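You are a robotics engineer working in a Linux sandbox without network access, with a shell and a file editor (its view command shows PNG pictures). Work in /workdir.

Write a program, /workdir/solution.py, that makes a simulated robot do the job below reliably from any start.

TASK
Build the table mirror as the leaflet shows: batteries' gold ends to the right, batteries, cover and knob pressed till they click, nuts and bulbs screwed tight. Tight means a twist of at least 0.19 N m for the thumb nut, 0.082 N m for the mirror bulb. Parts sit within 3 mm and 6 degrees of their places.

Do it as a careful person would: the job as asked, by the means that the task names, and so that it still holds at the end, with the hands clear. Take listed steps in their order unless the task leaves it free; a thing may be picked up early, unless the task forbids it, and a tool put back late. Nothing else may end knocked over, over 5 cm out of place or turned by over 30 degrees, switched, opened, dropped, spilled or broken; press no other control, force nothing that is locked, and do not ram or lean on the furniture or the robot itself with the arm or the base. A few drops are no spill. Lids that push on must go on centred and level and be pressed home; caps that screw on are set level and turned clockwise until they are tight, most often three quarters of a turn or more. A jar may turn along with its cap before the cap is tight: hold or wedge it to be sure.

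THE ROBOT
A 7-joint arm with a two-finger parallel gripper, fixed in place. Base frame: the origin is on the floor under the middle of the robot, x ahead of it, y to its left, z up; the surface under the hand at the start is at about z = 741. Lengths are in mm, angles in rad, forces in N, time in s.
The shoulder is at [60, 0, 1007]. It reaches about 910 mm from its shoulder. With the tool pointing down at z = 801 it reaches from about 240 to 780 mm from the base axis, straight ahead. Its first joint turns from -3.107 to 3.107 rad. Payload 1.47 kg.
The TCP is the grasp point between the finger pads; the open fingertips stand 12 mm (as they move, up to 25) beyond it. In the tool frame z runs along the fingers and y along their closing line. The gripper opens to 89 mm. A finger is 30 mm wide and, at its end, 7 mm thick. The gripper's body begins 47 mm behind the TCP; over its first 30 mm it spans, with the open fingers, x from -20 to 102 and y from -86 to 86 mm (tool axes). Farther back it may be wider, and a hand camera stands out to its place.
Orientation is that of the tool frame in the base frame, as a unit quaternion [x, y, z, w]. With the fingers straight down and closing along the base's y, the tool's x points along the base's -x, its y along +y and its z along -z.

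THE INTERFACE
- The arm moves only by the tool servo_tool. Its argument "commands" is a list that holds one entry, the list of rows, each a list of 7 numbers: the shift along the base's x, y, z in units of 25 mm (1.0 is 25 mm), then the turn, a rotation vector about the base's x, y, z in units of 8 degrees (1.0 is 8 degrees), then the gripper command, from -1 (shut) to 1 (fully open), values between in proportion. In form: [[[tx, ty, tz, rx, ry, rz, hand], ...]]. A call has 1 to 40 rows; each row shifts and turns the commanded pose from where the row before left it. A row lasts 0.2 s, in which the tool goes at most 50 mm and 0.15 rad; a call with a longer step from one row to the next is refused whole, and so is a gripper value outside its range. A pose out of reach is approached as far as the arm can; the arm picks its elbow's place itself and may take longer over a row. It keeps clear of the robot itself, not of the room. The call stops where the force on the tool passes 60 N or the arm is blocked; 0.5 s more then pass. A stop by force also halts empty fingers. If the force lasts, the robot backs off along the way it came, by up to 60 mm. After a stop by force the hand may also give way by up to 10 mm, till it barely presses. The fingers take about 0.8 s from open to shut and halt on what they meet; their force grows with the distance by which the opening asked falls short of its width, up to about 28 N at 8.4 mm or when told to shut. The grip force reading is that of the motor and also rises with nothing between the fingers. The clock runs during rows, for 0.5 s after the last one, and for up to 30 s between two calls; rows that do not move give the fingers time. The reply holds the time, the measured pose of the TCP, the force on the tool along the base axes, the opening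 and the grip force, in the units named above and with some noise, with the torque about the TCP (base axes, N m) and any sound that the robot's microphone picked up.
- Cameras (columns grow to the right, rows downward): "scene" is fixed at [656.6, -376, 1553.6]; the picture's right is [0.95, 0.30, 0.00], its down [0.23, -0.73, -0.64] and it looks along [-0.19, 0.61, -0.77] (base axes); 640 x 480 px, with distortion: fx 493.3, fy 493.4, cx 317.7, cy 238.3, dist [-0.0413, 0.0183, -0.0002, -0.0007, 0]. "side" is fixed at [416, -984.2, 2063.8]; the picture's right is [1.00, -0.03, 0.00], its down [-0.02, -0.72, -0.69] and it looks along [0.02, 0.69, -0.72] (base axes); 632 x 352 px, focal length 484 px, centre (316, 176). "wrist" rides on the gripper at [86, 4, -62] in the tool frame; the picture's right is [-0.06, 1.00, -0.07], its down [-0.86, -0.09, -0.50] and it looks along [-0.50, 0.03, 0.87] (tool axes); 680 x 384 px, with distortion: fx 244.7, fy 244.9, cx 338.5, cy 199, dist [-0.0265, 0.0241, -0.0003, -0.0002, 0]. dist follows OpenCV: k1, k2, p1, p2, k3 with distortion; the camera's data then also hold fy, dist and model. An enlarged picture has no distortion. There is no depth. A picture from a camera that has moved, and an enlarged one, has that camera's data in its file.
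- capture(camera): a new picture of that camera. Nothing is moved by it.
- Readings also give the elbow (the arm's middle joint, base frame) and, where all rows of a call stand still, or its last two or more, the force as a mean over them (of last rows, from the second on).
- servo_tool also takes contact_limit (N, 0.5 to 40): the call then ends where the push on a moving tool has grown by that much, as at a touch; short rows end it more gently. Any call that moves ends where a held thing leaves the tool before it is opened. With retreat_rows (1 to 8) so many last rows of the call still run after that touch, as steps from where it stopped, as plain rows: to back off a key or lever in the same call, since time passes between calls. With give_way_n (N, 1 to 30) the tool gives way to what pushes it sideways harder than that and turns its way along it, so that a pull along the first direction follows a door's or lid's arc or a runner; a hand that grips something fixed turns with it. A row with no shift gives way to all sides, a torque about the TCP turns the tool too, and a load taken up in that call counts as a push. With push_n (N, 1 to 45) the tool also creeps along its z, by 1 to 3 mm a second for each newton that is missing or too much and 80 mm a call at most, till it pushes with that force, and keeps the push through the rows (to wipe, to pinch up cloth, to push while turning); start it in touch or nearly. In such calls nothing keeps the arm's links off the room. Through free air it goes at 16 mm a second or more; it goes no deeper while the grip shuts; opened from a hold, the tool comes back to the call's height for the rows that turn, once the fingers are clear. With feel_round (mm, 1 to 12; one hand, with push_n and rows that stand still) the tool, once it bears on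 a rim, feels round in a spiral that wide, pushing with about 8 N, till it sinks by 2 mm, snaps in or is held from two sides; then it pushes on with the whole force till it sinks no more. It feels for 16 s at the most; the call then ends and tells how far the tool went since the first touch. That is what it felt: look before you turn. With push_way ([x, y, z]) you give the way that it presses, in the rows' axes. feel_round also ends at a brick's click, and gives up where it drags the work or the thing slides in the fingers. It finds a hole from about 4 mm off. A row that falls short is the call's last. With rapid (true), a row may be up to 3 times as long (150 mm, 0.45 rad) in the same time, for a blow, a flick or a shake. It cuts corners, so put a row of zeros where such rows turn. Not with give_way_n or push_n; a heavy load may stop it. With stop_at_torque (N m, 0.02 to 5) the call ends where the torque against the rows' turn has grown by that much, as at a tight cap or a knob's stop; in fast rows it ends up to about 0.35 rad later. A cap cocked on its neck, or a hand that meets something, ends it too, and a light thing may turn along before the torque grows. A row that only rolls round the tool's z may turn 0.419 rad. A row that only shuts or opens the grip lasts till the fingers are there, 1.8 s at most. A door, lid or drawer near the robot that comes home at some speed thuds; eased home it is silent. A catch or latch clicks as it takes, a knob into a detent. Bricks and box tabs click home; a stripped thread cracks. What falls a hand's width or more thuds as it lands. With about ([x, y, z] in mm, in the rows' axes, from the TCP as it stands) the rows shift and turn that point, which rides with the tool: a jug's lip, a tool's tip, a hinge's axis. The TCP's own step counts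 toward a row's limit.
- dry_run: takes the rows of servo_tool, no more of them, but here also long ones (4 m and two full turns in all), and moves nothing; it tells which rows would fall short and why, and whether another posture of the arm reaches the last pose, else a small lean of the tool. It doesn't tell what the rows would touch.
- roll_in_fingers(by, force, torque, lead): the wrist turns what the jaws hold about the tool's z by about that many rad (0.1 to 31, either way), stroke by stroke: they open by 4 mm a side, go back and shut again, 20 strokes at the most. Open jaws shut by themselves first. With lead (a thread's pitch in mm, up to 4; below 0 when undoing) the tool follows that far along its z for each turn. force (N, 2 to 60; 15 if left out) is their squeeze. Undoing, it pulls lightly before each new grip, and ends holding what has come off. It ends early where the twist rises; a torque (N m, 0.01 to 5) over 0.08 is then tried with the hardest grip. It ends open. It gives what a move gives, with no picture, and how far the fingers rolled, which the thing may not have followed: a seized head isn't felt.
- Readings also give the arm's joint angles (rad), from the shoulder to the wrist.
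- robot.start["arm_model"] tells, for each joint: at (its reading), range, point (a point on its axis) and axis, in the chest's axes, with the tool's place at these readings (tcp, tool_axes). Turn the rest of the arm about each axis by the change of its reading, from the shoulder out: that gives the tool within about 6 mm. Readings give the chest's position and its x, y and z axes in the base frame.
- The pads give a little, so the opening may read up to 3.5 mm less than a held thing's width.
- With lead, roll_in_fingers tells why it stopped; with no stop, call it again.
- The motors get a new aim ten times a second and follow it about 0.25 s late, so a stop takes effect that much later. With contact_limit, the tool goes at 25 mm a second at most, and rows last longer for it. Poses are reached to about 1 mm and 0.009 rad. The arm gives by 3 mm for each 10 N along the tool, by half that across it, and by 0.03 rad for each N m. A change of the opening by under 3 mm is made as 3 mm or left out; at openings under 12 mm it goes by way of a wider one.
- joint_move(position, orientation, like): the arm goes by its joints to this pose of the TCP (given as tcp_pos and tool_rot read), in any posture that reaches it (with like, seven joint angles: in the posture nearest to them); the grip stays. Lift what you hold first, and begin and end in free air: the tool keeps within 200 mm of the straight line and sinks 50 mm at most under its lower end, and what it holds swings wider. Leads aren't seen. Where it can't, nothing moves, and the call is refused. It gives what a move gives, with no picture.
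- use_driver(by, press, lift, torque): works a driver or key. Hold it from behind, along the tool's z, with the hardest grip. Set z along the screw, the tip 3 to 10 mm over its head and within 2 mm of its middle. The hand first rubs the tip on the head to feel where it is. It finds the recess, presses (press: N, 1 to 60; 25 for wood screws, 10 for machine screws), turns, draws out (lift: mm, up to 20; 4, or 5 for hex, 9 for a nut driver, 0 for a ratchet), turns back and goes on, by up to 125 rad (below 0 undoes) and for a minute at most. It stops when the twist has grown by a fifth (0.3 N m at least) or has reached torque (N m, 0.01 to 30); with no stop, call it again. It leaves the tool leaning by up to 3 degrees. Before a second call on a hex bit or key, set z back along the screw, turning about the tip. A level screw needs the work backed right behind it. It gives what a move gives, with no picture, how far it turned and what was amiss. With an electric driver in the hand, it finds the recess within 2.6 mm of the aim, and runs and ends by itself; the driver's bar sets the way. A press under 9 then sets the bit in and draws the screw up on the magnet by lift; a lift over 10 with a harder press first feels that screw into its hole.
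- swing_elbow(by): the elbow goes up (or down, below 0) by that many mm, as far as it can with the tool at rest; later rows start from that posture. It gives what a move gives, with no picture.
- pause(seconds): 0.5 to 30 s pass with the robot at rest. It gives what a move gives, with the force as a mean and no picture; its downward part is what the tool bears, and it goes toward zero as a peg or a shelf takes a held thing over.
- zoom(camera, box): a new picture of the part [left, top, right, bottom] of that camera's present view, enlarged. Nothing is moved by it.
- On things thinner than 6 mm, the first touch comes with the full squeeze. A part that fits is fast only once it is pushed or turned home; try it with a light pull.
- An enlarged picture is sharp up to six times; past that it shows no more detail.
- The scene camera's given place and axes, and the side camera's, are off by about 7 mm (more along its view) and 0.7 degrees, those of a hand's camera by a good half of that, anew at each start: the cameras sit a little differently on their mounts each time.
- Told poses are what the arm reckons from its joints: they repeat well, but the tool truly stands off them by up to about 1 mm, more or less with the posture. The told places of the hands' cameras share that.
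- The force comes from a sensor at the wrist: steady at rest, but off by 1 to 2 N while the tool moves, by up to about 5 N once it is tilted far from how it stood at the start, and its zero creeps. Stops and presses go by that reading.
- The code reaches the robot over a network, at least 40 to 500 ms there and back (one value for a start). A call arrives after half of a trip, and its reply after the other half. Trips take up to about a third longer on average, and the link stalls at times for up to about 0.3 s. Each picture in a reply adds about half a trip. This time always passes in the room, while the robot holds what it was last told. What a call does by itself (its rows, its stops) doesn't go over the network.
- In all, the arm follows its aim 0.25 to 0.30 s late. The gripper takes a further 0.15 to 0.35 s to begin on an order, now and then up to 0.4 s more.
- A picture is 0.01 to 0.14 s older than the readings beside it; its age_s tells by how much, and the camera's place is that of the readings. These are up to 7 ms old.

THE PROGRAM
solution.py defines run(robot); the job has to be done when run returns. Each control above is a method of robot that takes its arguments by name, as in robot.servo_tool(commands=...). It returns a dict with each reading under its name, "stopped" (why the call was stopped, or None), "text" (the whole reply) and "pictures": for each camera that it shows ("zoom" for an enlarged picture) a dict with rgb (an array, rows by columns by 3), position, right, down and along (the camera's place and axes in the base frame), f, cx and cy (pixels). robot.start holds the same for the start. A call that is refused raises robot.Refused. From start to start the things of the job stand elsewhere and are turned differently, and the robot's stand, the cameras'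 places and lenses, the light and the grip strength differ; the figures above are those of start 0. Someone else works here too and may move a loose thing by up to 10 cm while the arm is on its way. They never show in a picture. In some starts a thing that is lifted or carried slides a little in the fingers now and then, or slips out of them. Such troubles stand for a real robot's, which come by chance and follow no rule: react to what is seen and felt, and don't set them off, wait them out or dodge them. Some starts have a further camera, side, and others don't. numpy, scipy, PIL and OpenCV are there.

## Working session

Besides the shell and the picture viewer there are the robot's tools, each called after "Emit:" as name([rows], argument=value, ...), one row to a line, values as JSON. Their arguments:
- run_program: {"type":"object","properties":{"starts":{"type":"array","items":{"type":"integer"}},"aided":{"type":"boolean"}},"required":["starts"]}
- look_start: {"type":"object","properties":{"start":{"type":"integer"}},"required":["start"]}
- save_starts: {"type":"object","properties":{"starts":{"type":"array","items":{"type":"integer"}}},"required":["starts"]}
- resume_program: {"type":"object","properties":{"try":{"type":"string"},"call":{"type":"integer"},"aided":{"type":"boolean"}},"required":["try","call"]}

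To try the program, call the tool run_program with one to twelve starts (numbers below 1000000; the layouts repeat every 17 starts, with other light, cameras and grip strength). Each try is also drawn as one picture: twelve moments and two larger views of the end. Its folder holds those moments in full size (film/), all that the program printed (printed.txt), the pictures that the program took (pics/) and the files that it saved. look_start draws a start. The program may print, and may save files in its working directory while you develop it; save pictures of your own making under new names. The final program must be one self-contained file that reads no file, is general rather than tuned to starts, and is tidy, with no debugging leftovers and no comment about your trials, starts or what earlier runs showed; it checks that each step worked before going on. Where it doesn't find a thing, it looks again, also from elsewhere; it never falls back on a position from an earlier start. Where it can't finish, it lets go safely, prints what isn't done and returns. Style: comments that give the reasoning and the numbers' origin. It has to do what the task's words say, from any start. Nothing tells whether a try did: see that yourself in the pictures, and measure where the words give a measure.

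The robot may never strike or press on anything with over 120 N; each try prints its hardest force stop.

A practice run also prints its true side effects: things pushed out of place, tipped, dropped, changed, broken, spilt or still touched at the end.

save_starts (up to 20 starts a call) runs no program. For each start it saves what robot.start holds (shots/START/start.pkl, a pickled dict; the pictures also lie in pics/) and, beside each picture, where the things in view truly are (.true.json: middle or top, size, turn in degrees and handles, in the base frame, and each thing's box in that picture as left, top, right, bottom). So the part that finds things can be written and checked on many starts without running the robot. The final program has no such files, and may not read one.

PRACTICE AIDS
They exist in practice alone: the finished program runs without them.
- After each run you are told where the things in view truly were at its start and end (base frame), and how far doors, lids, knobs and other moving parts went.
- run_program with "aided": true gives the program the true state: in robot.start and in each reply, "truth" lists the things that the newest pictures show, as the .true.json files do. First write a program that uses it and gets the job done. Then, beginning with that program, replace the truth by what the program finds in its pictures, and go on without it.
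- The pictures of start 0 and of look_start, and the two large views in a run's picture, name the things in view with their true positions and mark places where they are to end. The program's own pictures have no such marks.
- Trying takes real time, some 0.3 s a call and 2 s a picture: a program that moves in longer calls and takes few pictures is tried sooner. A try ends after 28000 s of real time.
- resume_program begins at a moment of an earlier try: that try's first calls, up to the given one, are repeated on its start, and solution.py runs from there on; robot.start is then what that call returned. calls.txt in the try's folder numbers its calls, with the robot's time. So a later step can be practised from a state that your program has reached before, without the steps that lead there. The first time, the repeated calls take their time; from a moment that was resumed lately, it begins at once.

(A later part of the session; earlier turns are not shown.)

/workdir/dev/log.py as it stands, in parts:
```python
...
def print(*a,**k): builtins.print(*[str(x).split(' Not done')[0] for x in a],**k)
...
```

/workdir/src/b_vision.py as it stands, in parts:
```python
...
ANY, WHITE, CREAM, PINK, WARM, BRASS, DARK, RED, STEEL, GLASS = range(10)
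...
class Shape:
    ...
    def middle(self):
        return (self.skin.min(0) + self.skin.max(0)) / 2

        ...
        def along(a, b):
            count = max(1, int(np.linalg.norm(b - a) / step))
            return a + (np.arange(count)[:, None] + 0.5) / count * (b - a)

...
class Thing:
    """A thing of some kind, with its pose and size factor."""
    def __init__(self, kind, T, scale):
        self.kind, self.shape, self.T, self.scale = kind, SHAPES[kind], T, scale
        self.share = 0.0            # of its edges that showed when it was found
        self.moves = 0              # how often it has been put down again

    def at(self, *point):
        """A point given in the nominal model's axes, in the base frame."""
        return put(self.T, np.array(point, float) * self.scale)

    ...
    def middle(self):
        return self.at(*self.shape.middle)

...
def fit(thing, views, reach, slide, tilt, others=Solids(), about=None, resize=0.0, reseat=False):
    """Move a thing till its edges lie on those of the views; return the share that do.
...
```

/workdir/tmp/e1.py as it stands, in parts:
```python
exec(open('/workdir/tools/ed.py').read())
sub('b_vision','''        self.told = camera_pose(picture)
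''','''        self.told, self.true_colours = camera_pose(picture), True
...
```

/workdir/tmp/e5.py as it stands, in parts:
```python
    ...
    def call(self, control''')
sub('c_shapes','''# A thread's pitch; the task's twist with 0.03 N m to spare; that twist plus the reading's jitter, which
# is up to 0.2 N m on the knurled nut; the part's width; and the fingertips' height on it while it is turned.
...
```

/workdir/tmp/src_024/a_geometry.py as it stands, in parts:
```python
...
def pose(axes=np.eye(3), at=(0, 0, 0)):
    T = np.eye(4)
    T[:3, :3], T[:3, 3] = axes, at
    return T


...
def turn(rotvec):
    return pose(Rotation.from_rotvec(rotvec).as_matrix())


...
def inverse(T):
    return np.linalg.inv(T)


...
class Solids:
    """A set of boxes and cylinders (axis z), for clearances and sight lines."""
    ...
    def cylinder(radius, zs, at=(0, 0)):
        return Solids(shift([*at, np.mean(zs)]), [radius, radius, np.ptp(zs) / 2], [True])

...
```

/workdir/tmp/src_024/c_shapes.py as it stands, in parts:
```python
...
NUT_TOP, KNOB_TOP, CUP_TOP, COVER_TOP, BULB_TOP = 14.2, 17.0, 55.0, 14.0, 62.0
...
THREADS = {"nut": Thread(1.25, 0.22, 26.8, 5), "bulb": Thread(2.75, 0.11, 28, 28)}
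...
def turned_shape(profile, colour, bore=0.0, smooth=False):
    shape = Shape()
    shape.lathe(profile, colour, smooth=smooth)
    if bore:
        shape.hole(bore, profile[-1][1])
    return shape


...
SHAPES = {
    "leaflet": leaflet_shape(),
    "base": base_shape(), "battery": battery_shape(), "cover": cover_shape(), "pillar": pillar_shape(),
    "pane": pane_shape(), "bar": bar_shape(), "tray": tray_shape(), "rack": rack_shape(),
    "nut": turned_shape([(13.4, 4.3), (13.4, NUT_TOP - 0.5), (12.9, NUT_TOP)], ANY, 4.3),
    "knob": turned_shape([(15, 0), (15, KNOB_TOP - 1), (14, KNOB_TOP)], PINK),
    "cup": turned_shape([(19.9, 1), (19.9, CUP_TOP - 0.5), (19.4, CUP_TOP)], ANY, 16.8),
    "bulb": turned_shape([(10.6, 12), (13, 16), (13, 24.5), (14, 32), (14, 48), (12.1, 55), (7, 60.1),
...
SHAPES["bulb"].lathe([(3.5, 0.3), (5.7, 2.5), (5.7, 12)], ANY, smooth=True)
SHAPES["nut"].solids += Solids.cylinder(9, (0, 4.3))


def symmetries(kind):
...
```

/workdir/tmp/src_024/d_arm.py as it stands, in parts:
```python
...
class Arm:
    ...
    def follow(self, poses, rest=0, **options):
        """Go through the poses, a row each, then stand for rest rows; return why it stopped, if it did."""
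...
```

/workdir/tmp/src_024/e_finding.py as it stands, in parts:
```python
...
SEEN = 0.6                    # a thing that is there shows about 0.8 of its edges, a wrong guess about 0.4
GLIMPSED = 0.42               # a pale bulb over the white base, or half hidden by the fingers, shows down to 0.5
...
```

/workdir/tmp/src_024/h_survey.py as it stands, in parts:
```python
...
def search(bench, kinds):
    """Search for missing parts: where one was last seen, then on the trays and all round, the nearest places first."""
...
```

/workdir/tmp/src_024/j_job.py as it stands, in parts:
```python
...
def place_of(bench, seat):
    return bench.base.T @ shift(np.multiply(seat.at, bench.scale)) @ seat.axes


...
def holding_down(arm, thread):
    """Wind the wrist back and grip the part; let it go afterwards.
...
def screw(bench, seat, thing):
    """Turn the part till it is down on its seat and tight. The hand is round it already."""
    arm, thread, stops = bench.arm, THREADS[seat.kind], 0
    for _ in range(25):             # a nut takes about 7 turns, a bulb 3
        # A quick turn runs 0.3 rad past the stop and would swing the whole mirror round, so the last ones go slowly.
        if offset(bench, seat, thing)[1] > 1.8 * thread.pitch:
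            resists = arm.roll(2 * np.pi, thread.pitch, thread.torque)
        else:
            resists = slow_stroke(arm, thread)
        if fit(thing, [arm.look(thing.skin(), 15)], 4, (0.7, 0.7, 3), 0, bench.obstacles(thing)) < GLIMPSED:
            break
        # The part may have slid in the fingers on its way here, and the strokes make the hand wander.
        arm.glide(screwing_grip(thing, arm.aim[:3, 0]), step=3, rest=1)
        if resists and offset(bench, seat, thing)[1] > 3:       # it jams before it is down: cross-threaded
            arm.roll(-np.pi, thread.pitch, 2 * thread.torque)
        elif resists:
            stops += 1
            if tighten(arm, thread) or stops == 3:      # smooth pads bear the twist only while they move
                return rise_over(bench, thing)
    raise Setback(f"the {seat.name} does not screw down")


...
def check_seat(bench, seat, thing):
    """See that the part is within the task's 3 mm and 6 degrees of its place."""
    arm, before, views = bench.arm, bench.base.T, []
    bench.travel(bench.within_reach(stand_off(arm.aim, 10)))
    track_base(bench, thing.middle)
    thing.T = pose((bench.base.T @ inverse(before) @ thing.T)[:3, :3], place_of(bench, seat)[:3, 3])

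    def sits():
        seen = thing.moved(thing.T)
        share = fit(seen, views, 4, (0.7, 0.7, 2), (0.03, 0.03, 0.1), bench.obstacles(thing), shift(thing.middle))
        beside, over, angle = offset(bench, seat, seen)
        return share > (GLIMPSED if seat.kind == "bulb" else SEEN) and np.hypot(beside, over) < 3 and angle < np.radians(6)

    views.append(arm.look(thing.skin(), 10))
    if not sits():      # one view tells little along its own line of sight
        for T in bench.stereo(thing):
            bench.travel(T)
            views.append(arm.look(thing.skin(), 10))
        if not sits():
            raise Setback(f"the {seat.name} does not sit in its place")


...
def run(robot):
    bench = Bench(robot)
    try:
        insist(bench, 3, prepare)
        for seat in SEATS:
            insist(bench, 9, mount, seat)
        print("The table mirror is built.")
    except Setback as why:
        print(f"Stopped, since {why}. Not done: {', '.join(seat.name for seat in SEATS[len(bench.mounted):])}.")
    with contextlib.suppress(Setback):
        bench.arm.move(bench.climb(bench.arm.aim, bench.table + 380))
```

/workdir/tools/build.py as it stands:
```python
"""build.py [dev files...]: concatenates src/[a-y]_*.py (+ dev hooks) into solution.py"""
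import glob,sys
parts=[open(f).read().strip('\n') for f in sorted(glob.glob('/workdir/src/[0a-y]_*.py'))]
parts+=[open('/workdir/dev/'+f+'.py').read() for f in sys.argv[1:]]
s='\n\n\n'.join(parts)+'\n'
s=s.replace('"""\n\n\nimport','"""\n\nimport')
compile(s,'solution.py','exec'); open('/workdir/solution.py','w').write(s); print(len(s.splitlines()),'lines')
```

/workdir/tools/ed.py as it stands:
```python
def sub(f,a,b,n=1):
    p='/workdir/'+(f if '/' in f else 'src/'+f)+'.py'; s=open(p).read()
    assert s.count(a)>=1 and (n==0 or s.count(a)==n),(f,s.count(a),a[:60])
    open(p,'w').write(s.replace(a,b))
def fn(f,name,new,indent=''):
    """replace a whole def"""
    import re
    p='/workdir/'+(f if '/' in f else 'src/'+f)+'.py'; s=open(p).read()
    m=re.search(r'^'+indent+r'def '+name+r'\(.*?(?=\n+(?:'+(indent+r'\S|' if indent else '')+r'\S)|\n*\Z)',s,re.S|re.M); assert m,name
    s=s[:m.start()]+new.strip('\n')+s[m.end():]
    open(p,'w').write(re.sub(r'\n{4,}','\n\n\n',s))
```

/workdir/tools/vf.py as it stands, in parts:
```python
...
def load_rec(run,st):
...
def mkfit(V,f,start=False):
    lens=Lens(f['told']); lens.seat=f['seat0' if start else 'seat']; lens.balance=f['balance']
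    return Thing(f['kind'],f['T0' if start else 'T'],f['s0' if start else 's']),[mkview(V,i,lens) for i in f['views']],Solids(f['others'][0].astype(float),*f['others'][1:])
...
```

```bash
cd /workdir && cat > tmp/e2.py <<'E'
exec(open('/workdir/tools/ed.py').read())
sub('c_shapes','''turned_shape([(19.9, 1), (19.9, CUP_TOP - 0.5)''','''turned_shape([(19.9, 2), (19.9, CUP_TOP - 0.5)''')
sub('c_shapes','''SHAPES["nut"].solids += Solids.cylinder(9, (0, 4.3))
''','''SHAPES["nut"].solids += Solids.cylinder(9, (0, 4.3))
SHAPES["cup"].rings.append((4.2 * Z, 19.9, (1, 0), (0, 1), ANY, True))     # this groove tells a fallen cup's foot from its mouth
''')
E
python3 tmp/e2.py; cat > tmp/cup2.py <<'E'
exec(open('/workdir/tools/vf.py').read().split("if __name__")[0])
import re
R={}
for run in ('022','024'):
  for d in sorted(glob.glob(f'/workdir/runs/{run}_start*')):
    st=int(re.search(r'start(\d+)',d)[1]); V,F,O=load_rec(run,st); TR={o[2]:o[3] for o in O if o[0]=='truth'}
    for k,f in F.items():
        if f['kind']!='cup' or f['share']<0.4: continue
        c=[t['centre'] for v in f['views'] for t in TR.get(v,[]) if t['name']=='brush cup']
        t,vs,o=mkfit(V,f,True); s=fit(t,vs,*f['args'],o,f['about'],**f['k']); e=t.middle-c[0] if c else np.full(3,99.)
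        R.setdefault((len(vs),f['args'][0],bool(np.linalg.norm(e)<5)),[]).append((f['share'],s,e[2],Thing('cup',f['T'],f['s']).middle[2]-t.middle[2]+e[2]))
for k,v in sorted(R.items()): v=np.array(v); print(k,len(v),'old',np.percentile(v[:,0],[0,5,50,100]),'new',np.percentile(v[:,1],[0,5,50,100]),'z err new/old',np.median(v[:,2:],0))
E
OMP_NUM_THREADS=1 timeout 570 python3 tmp/cup2.py
```

```text
(1, 2.5, True) 23 old [0.99 0.99 0.99 0.99] new [0.84 0.99 0.99 0.99] z err new/old [1.61 1.45]
(1, 2.65, False) 3 old [0.46 0.46 0.48 0.52] new [0.45 0.45 0.48 0.49] z err new/old [-10.24 -10.88]
(1, 2.65, True) 47 old [0.57 0.79 0.99 0.99] new [0.59 0.71 0.98 0.99] z err new/old [1.66 1.42]
(1, 4, True) 21 old [0.75 0.92 0.96 0.99] new [0.79 0.94 0.98 0.99] z err new/old [0.93 1.17]
(2, 3, False) 1 old [0.86 0.86 0.86 0.86] new [0.72 0.72 0.72 0.72] z err new/old [3.92 1.01]
(2, 3, True) 93 old [0.63 0.81 0.96 0.99] new [0.63 0.71 0.92 0.98] z err new/old [1.72 1.72]
(2, 6, True) 50 old [0.94 0.99 0.99 1.  ] new [0.85 0.97 0.99 0.99] z err new/old [2.29 1.55]
(3, 1.5, True) 23 old [0.99 0.99 1.   1.  ] new [0.8  0.98 0.99 1.  ] z err new/old [2.35 1.39]
(12, 5.0, False) 67 old [0.4  0.41 0.45 0.65] new [0.34 0.37 0.43 0.65] z err new/old [-11.56 -11.21]
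(12, 5.0, True) 25 old [0.82 0.86 0.97 0.99] new [0.7  0.81 0.94 0.97] z err new/old [1.83 1.52]
```

```bash
cd /workdir && cat > tmp/cup3.py <<'E'
exec(open('/workdir/tools/vf.py').read().split("if __name__")[0])
import re
C=[]
for d in sorted(glob.glob(f'/workdir/runs/024_start*')):
    st=int(re.search(r'start(\d+)',d)[1]); V,F,O=load_rec('024',st); TR={o[2]:o[3] for o in O if o[0]=='truth'}
    for k,f in F.items():
        if f['kind']=='cup' and f['share']>0.8 and (len(f['views']),f['args'][0]) in((3,1.5),(12,5.0)):
            C.append(({v:V[v] for v in f['views']},f,[t['centre'] for v in f['views'] for t in TR.get(v,[]) if t['name']=='brush cup'][0]))
for ch,g in ((1,0),(2,0),(1,3.5),(1,4.2),(2,4.2),(1,5),(2,5),(2,5.6)):
    s=turned_shape([(19.9, ch), (19.9, CUP_TOP - 0.5), (19.4, CUP_TOP)], ANY, 16.8)
    if g: s.rings.append((g*Z,19.9,(1,0),(0,1),ANY,True))
    SHAPES['cup']=s; r={3:[],12:[]}
    for V,f,c in C:
        t,vs,o=mkfit(V,f,True); sh=fit(t,vs,*f['args'],o,f['about'],**f['k']); r[len(vs)].append((sh,t.at(0,0,27.5)[2]-c[2]))
    print(ch,g,*[(k,np.min(v,0)[0].round(2),np.mean(v,0)) for k,v in r.items()])
E
OMP_NUM_THREADS=1 timeout 570 python3 tmp/cup3.py
```

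```text
1 0 (3, np.float64(0.99), array([0.99, 0.3 ])) (12, np.float64(0.82), array([0.95, 0.33]))
2 0 (3, np.float64(0.99), array([0.99, 0.92])) (12, np.float64(0.81), array([0.94, 0.55]))
1 3.5 (3, np.float64(0.99), array([0.99, 0.53])) (12, np.float64(0.81), array([0.94, 0.71]))
1 4.2 (3, np.float64(0.98), array([0.98, 0.19])) (12, np.float64(0.8), array([0.93, 0.47]))
2 4.2 (3, np.float64(0.98), array([0.99, 1.2 ])) (12, np.float64(0.8), array([0.93, 0.71]))
1 5 (3, np.float64(0.97), array([0.98, 0.4 ])) (12, np.float64(0.79), array([0.92, 0.46]))
2 5 (3, np.float64(0.97), array([0.98, 0.87])) (12, np.float64(0.79), array([0.92, 0.64]))
2 5.6 (3, np.float64(0.97), array([0.98, 1.  ])) (12, np.float64(0.78), array([0.92, 0.73]))
```

```bash
cd /workdir && grep -n "19.9" src/c_shapes.py | cut -c1-140 && cat > tmp/e3.py <<'E'
exec(open('/workdir/tools/ed.py').read())
sub('c_shapes','''turned_shape([(19.9, 2), (19.9, CUP_TOP - 0.5)''','''turned_shape([(19.9, 1), (19.9, CUP_TOP - 0.5)''')
sub('c_shapes','''     # this groove tells a fallen cup's foot from its mouth''','''     # a groove, which tells foot from mouth''')
sub('b_vision','''        self.moves = 0              # how often it has been put down again
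''','''        self.moves = 0              # how often it has been put down again
        self.twist = 0.0            # the most that its thread has borne at rest
''')
fn('j_job','tighten','''
def tighten(arm, thing):
    """Step on till the wrist bears the twist at rest, and tell whether it does.

    This comes last since the wrist springs back after a stop and takes the part along. On
    the nut the pads bite at each ridge, 0.5 rad apart, so the steps cover more than that.
    On the bulb they hardly slip, and each 0.01 rad adds up to 0.3 N m.
    """
    thread, unloaded = THREADS[thing.kind], arm.twist
    with holding_down(arm, thread):
        for _ in range(22):
            arm.follow([arm.aim @ turn((0.03 if thing.kind == "nut" else 0.015) * Z)])
            thing.twist = max(thing.twist, arm.twist - unloaded)
            if thing.twist > thread.torque + 0.03:      # the reading's noise
                return True
    return False
''')
sub('j_job','if tighten(arm, thread) or stops == 3:      #','if tighten(arm, thing) or stops == 3:       #')
sub('j_job','''    thing.T = pose((bench.base.T @ inverse(before) @ thing.T)[:3, :3], place_of(bench, seat)[:3, 3])
''','''    thing.T = pose((bench.base.T @ inverse(before) @ thing.T)[:3, :3], place_of(bench, seat)[:3, 3])
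    least = {"bulb": GLIMPSED, "cup": 0.85}.get(seat.kind, SEEN)    # bottom up, the cup lacks a fifth of its edges: the bore
''')
sub('j_job','''return share > (GLIMPSED if seat.kind == "bulb" else SEEN) and''','''return share > least and''')
sub('j_job','''        print("The table mirror is built.")
''','''        twists = ", ".join(f"{part.kind} {part.twist:.2f}" for part in bench.mounted if part.kind in THREADS)
        print(f"The table mirror is built. Twists borne, in N m: {twists}.")
''')
open('/workdir/src/0_doc.py','w').write('''"""Build the table mirror as its leaflet shows.

The fits have about 0.5 mm of play and the fixed cameras are off by 7 mm, so all
measuring is done with the wrist camera, which is first calibrated on the mirror's
base. Things are found by their colours and measured by laying edge models on the
pictures. For each step the part is looked at again, gripped where the hand has
room, measured in the hand, lowered by touch, then pressed till it clicks or
screwed till it bears the twist, and checked in its place. A step that fails
raises a Setback: the hand is freed, a lost part is searched for, and the step
begins again.
"""
''')
E
python3 tmp/e3.py && python3 tools/build.py log goon && timeout 280 python3 tools/mock.py 3 2>&1 | tail -8; cat tools/mock.py | head -120
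```

```text
147:    "cup": turned_shape([(19.9, 2), (19.9, CUP_TOP - 0.5), (19.4, CUP_TOP)], ANY, 16.8),
153:SHAPES["cup"].rings.append((4.2 * Z, 19.9, (1, 0), (0, 1), ANY, True))     # this groove tells a fallen cup's foot from its mouth
2145 lines
The table mirror is built. Twists borne, in N m: nut 0.30, nut 0.30, bulb 0.20, bulb 0.20, bulb 0.20.
3 sim 902 calls 418 cpu 25 lay {} {}
"""mock.py layouts...: runs solution.py's logic against a kinematic stand-in (no pictures: fit and guesses are stubbed)"""
from collections import Counter as C
import faulthandler; faulthandler.dump_traceback_later(280,exit=True)
import sys,os,json,glob,pickle,time,re
os.environ['OMP_NUM_THREADS']=os.environ['OPENBLAS_NUM_THREADS']='1'
src=open('/workdir/solution.py').read(); cut=src.find('# dev hooks'); cut=len(src) if cut<0 else cut
exec(compile(src[:cut],'/workdir/solution.py','exec'))
d=open('/workdir/tools/dev.py').read(); exec(d[d.index('def truth_things'):])
rng=np.random.default_rng(0); W=None; SLIP=float(os.environ.get('SLIP',0))
def fit(thing,views,reach,slide,tilt,others=None,about=None,resize=0.0,reseat=False):
    best=(1e9,None)
    for t in W.things:
        if t.kind==thing.kind and t.T[:3,2]@thing.T[:3,2]>0.8:
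            for S in (symmetries(t.kind) if len(symmetries(t.kind))<3 else [np.eye(4)]):
                T=t.T@S
                if len(symmetries(t.kind))>2 and t.kind!='rack': T=frame(t.T[:3,2],thing.T[:3,0],t.T[:3,3])
                best=min(best,(np.linalg.norm(t.middle-thing.middle)+np.linalg.norm(turn_between(T,thing.T))*t.shape.radius*0.3,T,t),key=lambda x:x[0])
    if best[0]>reach*1.5: return 0.2
    thing.T=best[1].copy()
    if resize: thing.scale=best[2].scale
    return 0.95
class Layers:
    def __init__(s,views,centre,radius,cell): s.views,s.centre,s.radius,s.cell=views,centre,radius,cell
def guesses(bench,kind,L):
    centre,radius=L.centre,L.radius
    for t in W.things:
        if t.kind==kind and np.abs(t.middle-centre)[:2].max()<radius: yield Thing(kind,shift([.5,.5,0])@t.T,bench.scale)
class Mock:
    class Refused(Exception): pass
    def __init__(s,st):
        s.start=S=pickle.load(open(f'/workdir/shots/{st%17}/start.pkl','rb')); tr={}
        for f in sorted(glob.glob(f'/workdir/shots/{st%17}/pics/*.true.json')):
            for t in json.load(open(f))['things']: tr[(t['name'],*t['centre'])]=t
        s.things=truth_things(list(tr.values())); s.base=s.things[0]; s.table=s.base.T[2,3]
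        for t in tr.values():
            if 'leaflet' in t['name']: L=Thing('leaflet',frame(Z,level(np.radians(t['yaw'])),[*t['centre'][:2],s.table]),1.0); L.T=L.T@shift([0,-70,0]); s.things.append(L)
        for kinds,has in((('pillar','pane','bar'),None),(('cup','cover','knob','nut','battery','bulb'),1)):
            c=np.mean([t.middle for t in s.things if t.kind in kinds],0)
            if not any(t.kind=='tray' and np.hypot(*(t.middle-c)[:2])<150 for t in s.things):
                s.things.append(Thing('tray',frame(Z,np.cross(c*[1,1,0],Z),[*c[:2],s.table-11]),s.base.scale))
        s.T=pose(Rotation.from_quat(S['tool_rot']).as_matrix(),S['tcp_pos']); s.aim=s.T; s.seat=inverse(s.T)@camera_pose(S['pictures']['wrist'])
        s.chain=Chain(S); s.w=88.8; s.held=None; s.t=0; s.F=0; s.M=0; s.turned=0; s.n=0
    def reply(s,stopped=None,text='',**k):
        s.n+=1
        return dict(t=round(s.t,1),tcp_pos=s.T[:3,3].round(2).tolist(),tool_rot=Rotation.from_matrix(s.T[:3,:3]).as_quat(),ft_force=[0,0,s.F],ft_torque=[0,0,s.M],width=s.w,gripper_force=0,stopped=stopped,text=text+(stopped or ''),**{'joint angles':s.chain.solve(s.T)[0][0].round(2)},**k)
    def capture(s,camera): return s.start
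    def pause(s,seconds): s.t+=seconds; return s.reply()
    def zoom(s,camera,box):
        assert box[2]>box[0] and box[3]>box[1],box
        C=s.T@s.seat; return dict(pictures=dict(zoom=dict(rgb=np.full((20,30,3),200,np.uint8),f=100,cx=15,cy=10,position=C[:3,3],right=C[:3,0],down=C[:3,1],along=C[:3,2])))
    def set(s,T):
        if s.chain.ease(T)[0]<-0.15 and s.t>10: print('  !reach',s.t,T[:3,3].round(),s.chain.solve(T)[0].round(2))
        if 30<s.w<55 and not s.held and np.abs(put(inverse(s.base.T)@s.T,fingertip(s.w)*Z)/s.base.scale-[0,WELL_Y,25]).max()<4 and abs(T[2,3]-s.T[2,3])<.1: s.base.T=shift((T-s.T)[:3,3])@s.base.T
        s.T=T
        if s.held: s.held.T=T@s.rel
    def near_seat(s,t):
        for q in SEATS:
            p=s.base.at(*q.at)
            if q.kind==t.kind and np.hypot(*(p-t.T[:3,3])[:2])<4: return p[2]+{'nut':8,'bulb':5,'battery':4}.get(t.kind,0)
    def floor_gap(s,t):
        z=s.near_seat(t)
        if z is not None: return t.T[2,3]-z
        return min(t.skin()[:,2].min()-s.table,all_solids([o for o in s.things if o is not t]).near(t.middle,150).distance(t.skin()).min())
    def drop(s):
        t=s.held; s.held=None
        while (g:=s.floor_gap(t))>0.3: t.T=raised(t.T,-g)
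    def hand_gap(s,T): return hand_hull(round(s.w)).clearance(T,all_solids([t for t in s.things if t is not s.held]),1)
    def servo_tool(s,commands,contact_limit=None,push_n=None,stop_at_torque=None,**k):
        rows=np.array(commands[0]); assert 1<=len(rows)<=40 and np.abs(rows[:,6]).max()<=1; text=''; s.t+=0.7
        assert np.linalg.norm(rows[:,:3],axis=1).max()<=2 and np.linalg.norm(rows[:,3:6],axis=1).max()*np.radians(8)<=(0.15 if np.abs(rows[:,:5]).max()>0.02 else 0.419),rows
        for r in rows:
            s.t+=0.2; w=44.4*(r[6]+1)
            if w<1 and not s.held and s.w>1:
                s.w=0
                for t in sorted(s.things,key=lambda t:np.linalg.norm(t.middle-put(s.T,20*Z))):
                    q=put(inverse(s.T),t.skin()); q=q[(abs(q[:,0])<16)&(q[:,2]<25)&(q[:,2]>-15)&(abs(q[:,1])<s.open/2)]
                    if t.kind in KIT and len(q): s.held,s.rel,s.w=t,inverse(s.T)@t.T,np.ptp(q[:,1])-.5; break
            elif w>=1:
                if s.held and w>s.w+1: s.drop(); s.M=0
                if not s.held: s.w=s.open=w
            old=s.aim; s.aim=pose((turn(r[3:6]*np.radians(8))@s.aim)[:3,:3],s.aim[:3,3]+25*r[:3])
            if stop_at_torque and s.held: s.aim=s.T; return s.reply('stopped in row 1: the torque')
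            if s.held and len(rows)==1 and r[5]<0: s.M+=0.1
            if s.F:
                d=s.T[2,3]-s.aim[2,3]; text+='heard: snap\n'*int(s.F<12<=2.4*d); s.F=max(2.4*d,0)
                if 'snap' in text:
                    for t in s.things:
                        if t.kind=='battery' and s.near_seat(t): t.T=raised(t.T,s.near_seat(t)-4-t.T[2,3])
                if s.F: continue
            if s.held and s.held.kind in('nut','bulb') and r[5]<0 and abs(r[:2]).max()<.01 and s.near_seat(s.held) and s.floor_gap(s.held)<1:
                s.held.turned=getattr(s.held,'turned',0)-r[5]*np.radians(8); s.M=min(max(s.held.turned-12,0)*5,0.35)
                if stop_at_torque and s.M>stop_at_torque: s.aim=s.T; return s.reply('stopped in row 1: the torque')
            if s.held and rng.random()<SLIP and s.held.kind not in('pane',) and r[2]>0: s.drop(); s.w=0; s.aim=s.T; return s.reply('the held thing left the tool')
            if r[2]<0 and abs(r[:2]).max()<1e-3:
                for T in line(old,s.aim,0.7 if contact_limit else 5):
                    prev=s.T; s.set(T)
                    if s.hand_gap(T)<-0.3 or (s.held and s.floor_gap(s.held)<-0.3):
                        s.set(prev)
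                        if contact_limit: s.aim=s.T; return s.reply('stopped in row 1: the force on the tool changed')
                        s.F=2.4*(s.T[2,3]-s.aim[2,3]); break
            else:
                s.set(s.aim)
                if s.hand_gap(s.T)<-1.2: print('  !hit',round(s.t),s.T[:3,3].round(),s.hand_gap(s.T))
        return s.reply(text=text)
    def joint_move(s,position,orientation,like):
        s.t+=2; s.aim=pose(Rotation.from_quat(orientation).as_matrix(),position); s.set(s.aim); return s.reply()
    def roll_in_fingers(s,by,force,torque,lead):
        if 0<by<1: return s.reply('the twist rose')
        s.t+=30; s.turned+=1
        if s.held: s.last=s.held; s.held=None; s.w=s.open=s.w+8
        s.last.T=raised(s.last.T,-{'nut':4,'bulb':4.5}[s.last.kind])
        return s.reply(None if s.turned%2 else 'the twist rose')
exec(compile('\n'*src[:cut].count('\n')+src[cut:],'/workdir/solution.py','exec'))
for st in map(int,sys.argv[1:]):
    os.makedirs(f'/workdir/runs/mock_start{st}',exist_ok=True); os.chdir(f'/workdir/runs/mock_start{st}')
    if '_L' in globals(): _L.clear()
    W=Mock(st); t0=time.time(); run(W); L=open('log.txt').read() if '_L' in globals() else ''
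    print(st,'sim %.0f calls %d cpu %.0f'%(W.t,W.n,time.time()-t0),'lay',dict(C(re.findall(r'> lay_out (\w+)',L))),dict(C(re.findall('SETBACK in (.*)',L))),flush=True)
```

```bash
cd /workdir && python3 tools/build.py && rm -rf tmp/src_025 && cp -r src tmp/src_025 && timeout 200 python3 tools/mock.py 8 2>&1 | tail -3; grep -n "open(\|truth\|pickle\|print(" solution.py; head -24 solution.py
```

```text
2063 lines
Stopped, since the left bulb does not screw down. Not done: left bulb, middle bulb, right bulb, cup, knob.
8 sim 9177 calls 2180 cpu 42 lay {} {}
2059:        print(f"The table mirror is built. Twists borne, in N m: {twists}.")
2061:        print(f"Stopped, since {why}. Not done: {', '.join(seat.name for seat in SEATS[len(bench.mounted):])}.")
"""Build the table mirror as its leaflet shows.

The fits have about 0.5 mm of play and the fixed cameras are off by 7 mm, so all
measuring is done with the wrist camera, which is first calibrated on the mirror's
base. Things are found by their colours and measured by laying edge models on the
pictures. For each step the part is looked at again, gripped where the hand has
room, measured in the hand, lowered by touch, then pressed till it clicks or
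screwed till it bears the twist, and checked in its place. A step that fails
raises a Setback: the hand is freed, a lost part is searched for, and the step
begins again.
"""

import contextlib
import functools
import itertools
from collections import namedtuple

import cv2
import numpy as np
from scipy.spatial import cKDTree
from scipy.spatial.transform import Rotation

# ---------------------------------------------------------------------------
# Geometry. Poses are 4 x 4 matrices; lengths are in mm and angles in rad.
```

```bash
cd /workdir && diff -rq src tmp/src_025; python3 tools/build.py log goon && timeout 250 python3 tools/mock.py 8 2>&1 | tail -2 | cut -c1-300; awk '/===== mount left bulb/{c++} c==1' runs/mock_start8/log.txt | grep "offset \[\|lower\|screw\|roll\|plan_move (\|fit .* bulb" | cut -c1-170 | head -24; (cat $(ls tmp/src_024/[a-y]_*.py) > solution.py; timeout 250 python3 tools/mock.py 8 2>&1 | tail -2); python3 tools/build.py
```

```text
2145 lines
The table mirror is built. Twists borne, in N m: nut 0.30, nut 0.30.
8 sim 14994 calls 3509 cpu 63 lay {'bulb': 2} {'screw : the left bulb does not screw down': 5, 'screw : the middle bulb does not screw down': 5, 'screw : the right bulb does not screw down': 5}
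  fit 145 bulb v171+2 r 6 share 0.95 at [632.09 371.11 762.  ] moved [0. 0. 0.] turn [0. 0. 0.] 
  fit 146 bulb v171+2 r 6 share 0.20 at [632.09 371.11 762.  ] moved [0. 0. 0.] turn [0. 0. 0.] 
  fit 147 bulb v172+2 r 3 share 0.95 at [724.05 337.86 762.  ] moved [0. 0. 0.] turn [0. 0. 0.] 
  fit 148 bulb v172+2 r 3 share 0.95 at [776.88 138.08 769.  ] moved [0. 0. 0.] turn [0. 0. 0.] 
 < offset [ 269.46 -161.38   90.01] cpu 0.0
 < plan_move ('cost 2.24 g0.35 w27 open 39 part 33 tilt 35 55', array([-2.87,  0.  , 29.25])) cpu 0.5
 < plan_move ('cost 0.55 g0.45 w27 open 39 part 33 tilt 0 0', array([-5.  ,  0.  , 35.17])) cpu 2.5
  fit 151 bulb v175+1 r 2.5 share 0.95 at [632.09 371.11 762.  ] moved [0. 0. 0.] turn [0. 0. 0.] 
  fit 152 bulb v171+3 r 1.5 share 0.95 at [632.09 371.11 762.  ] moved [0. 0. 0.] turn [0. 0. 0.] 
  fit 153 bulb v176+2 r 6 share 0.95 at [461.   232.   762.49] moved [-0.   -0.   -0.18] turn [-0.  0. -0.] 
  fit 154 bulb v176+2 r 6 share 0.20 at [461.   232.   762.68] moved [0. 0. 0.] turn [0. 0. 0.] 
  fit 156 bulb v177+2 r 3 share 0.95 at [724.05 337.86 762.  ] moved [0. 0. 0.] turn [0. 0. 0.] 
 < offset [ 239.52 -160.89   90.01] cpu 0.0
 < plan_move ('cost 2.26 g0.60 w27 open 39 part 33 tilt 35 55', array([-0.82,  0.  , 30.69])) cpu 0.5
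  fit 159 bulb v180+1 r 2.5 share 0.95 at [461.   232.   762.49] moved [0. 0. 0.] turn [0. 0. 0.] 
  fit 160 bulb v176+3 r 1.5 share 0.95 at [461.   232.   762.49] moved [0. 0. 0.] turn [0. 0. 0.] 
  fit 161 bulb v181+2 r 6 share 0.95 at [461.   232.   778.96] moved [ 0.   -0.   -0.18] turn [-0.  0.  0.] 
  fit 162 bulb v181+2 r 6 share 0.95 at [461.   232.   778.96] moved [ 0.   -0.   -0.18] turn [-0.  0.  0.] 
  fit 164 bulb v182+2 r 3 share 0.95 at [724.05 337.86 762.  ] moved [0. 0. 0.] turn [0. 0. 0.] 
 < offset [ 258.29 -174.85    0.  ] cpu 0.0
 < plan_move ('cost 0.01 g0.00 w27 open 39 part 33 tilt 0 0', array([ 0.  ,  0.  , 27.08])) cpu 0.0
  fit 167 bulb v185+1 r 2.5 share 0.95 at [461.   232.   778.96] moved [0. 0. 0.] turn [-0.  0.  0.] 
  fit 168 bulb v181+3 r 1.5 share 0.95 at [461.   232.   778.96] moved [0. 0. 0.] turn [-0.  0.  0.] 
  fit 169 bulb v186+1 r 2.65 share 0.95 at [377.47 495.88 988.52] moved [0. 0. 0.] turn [-0.  0.  0.] 
Stopped, since the left bulb does not screw down. Not done: left bulb, middle bulb, right bulb, cup, knob.
8 sim 9177 calls 2180 cpu 41 lay {} {}
2063 lines
```

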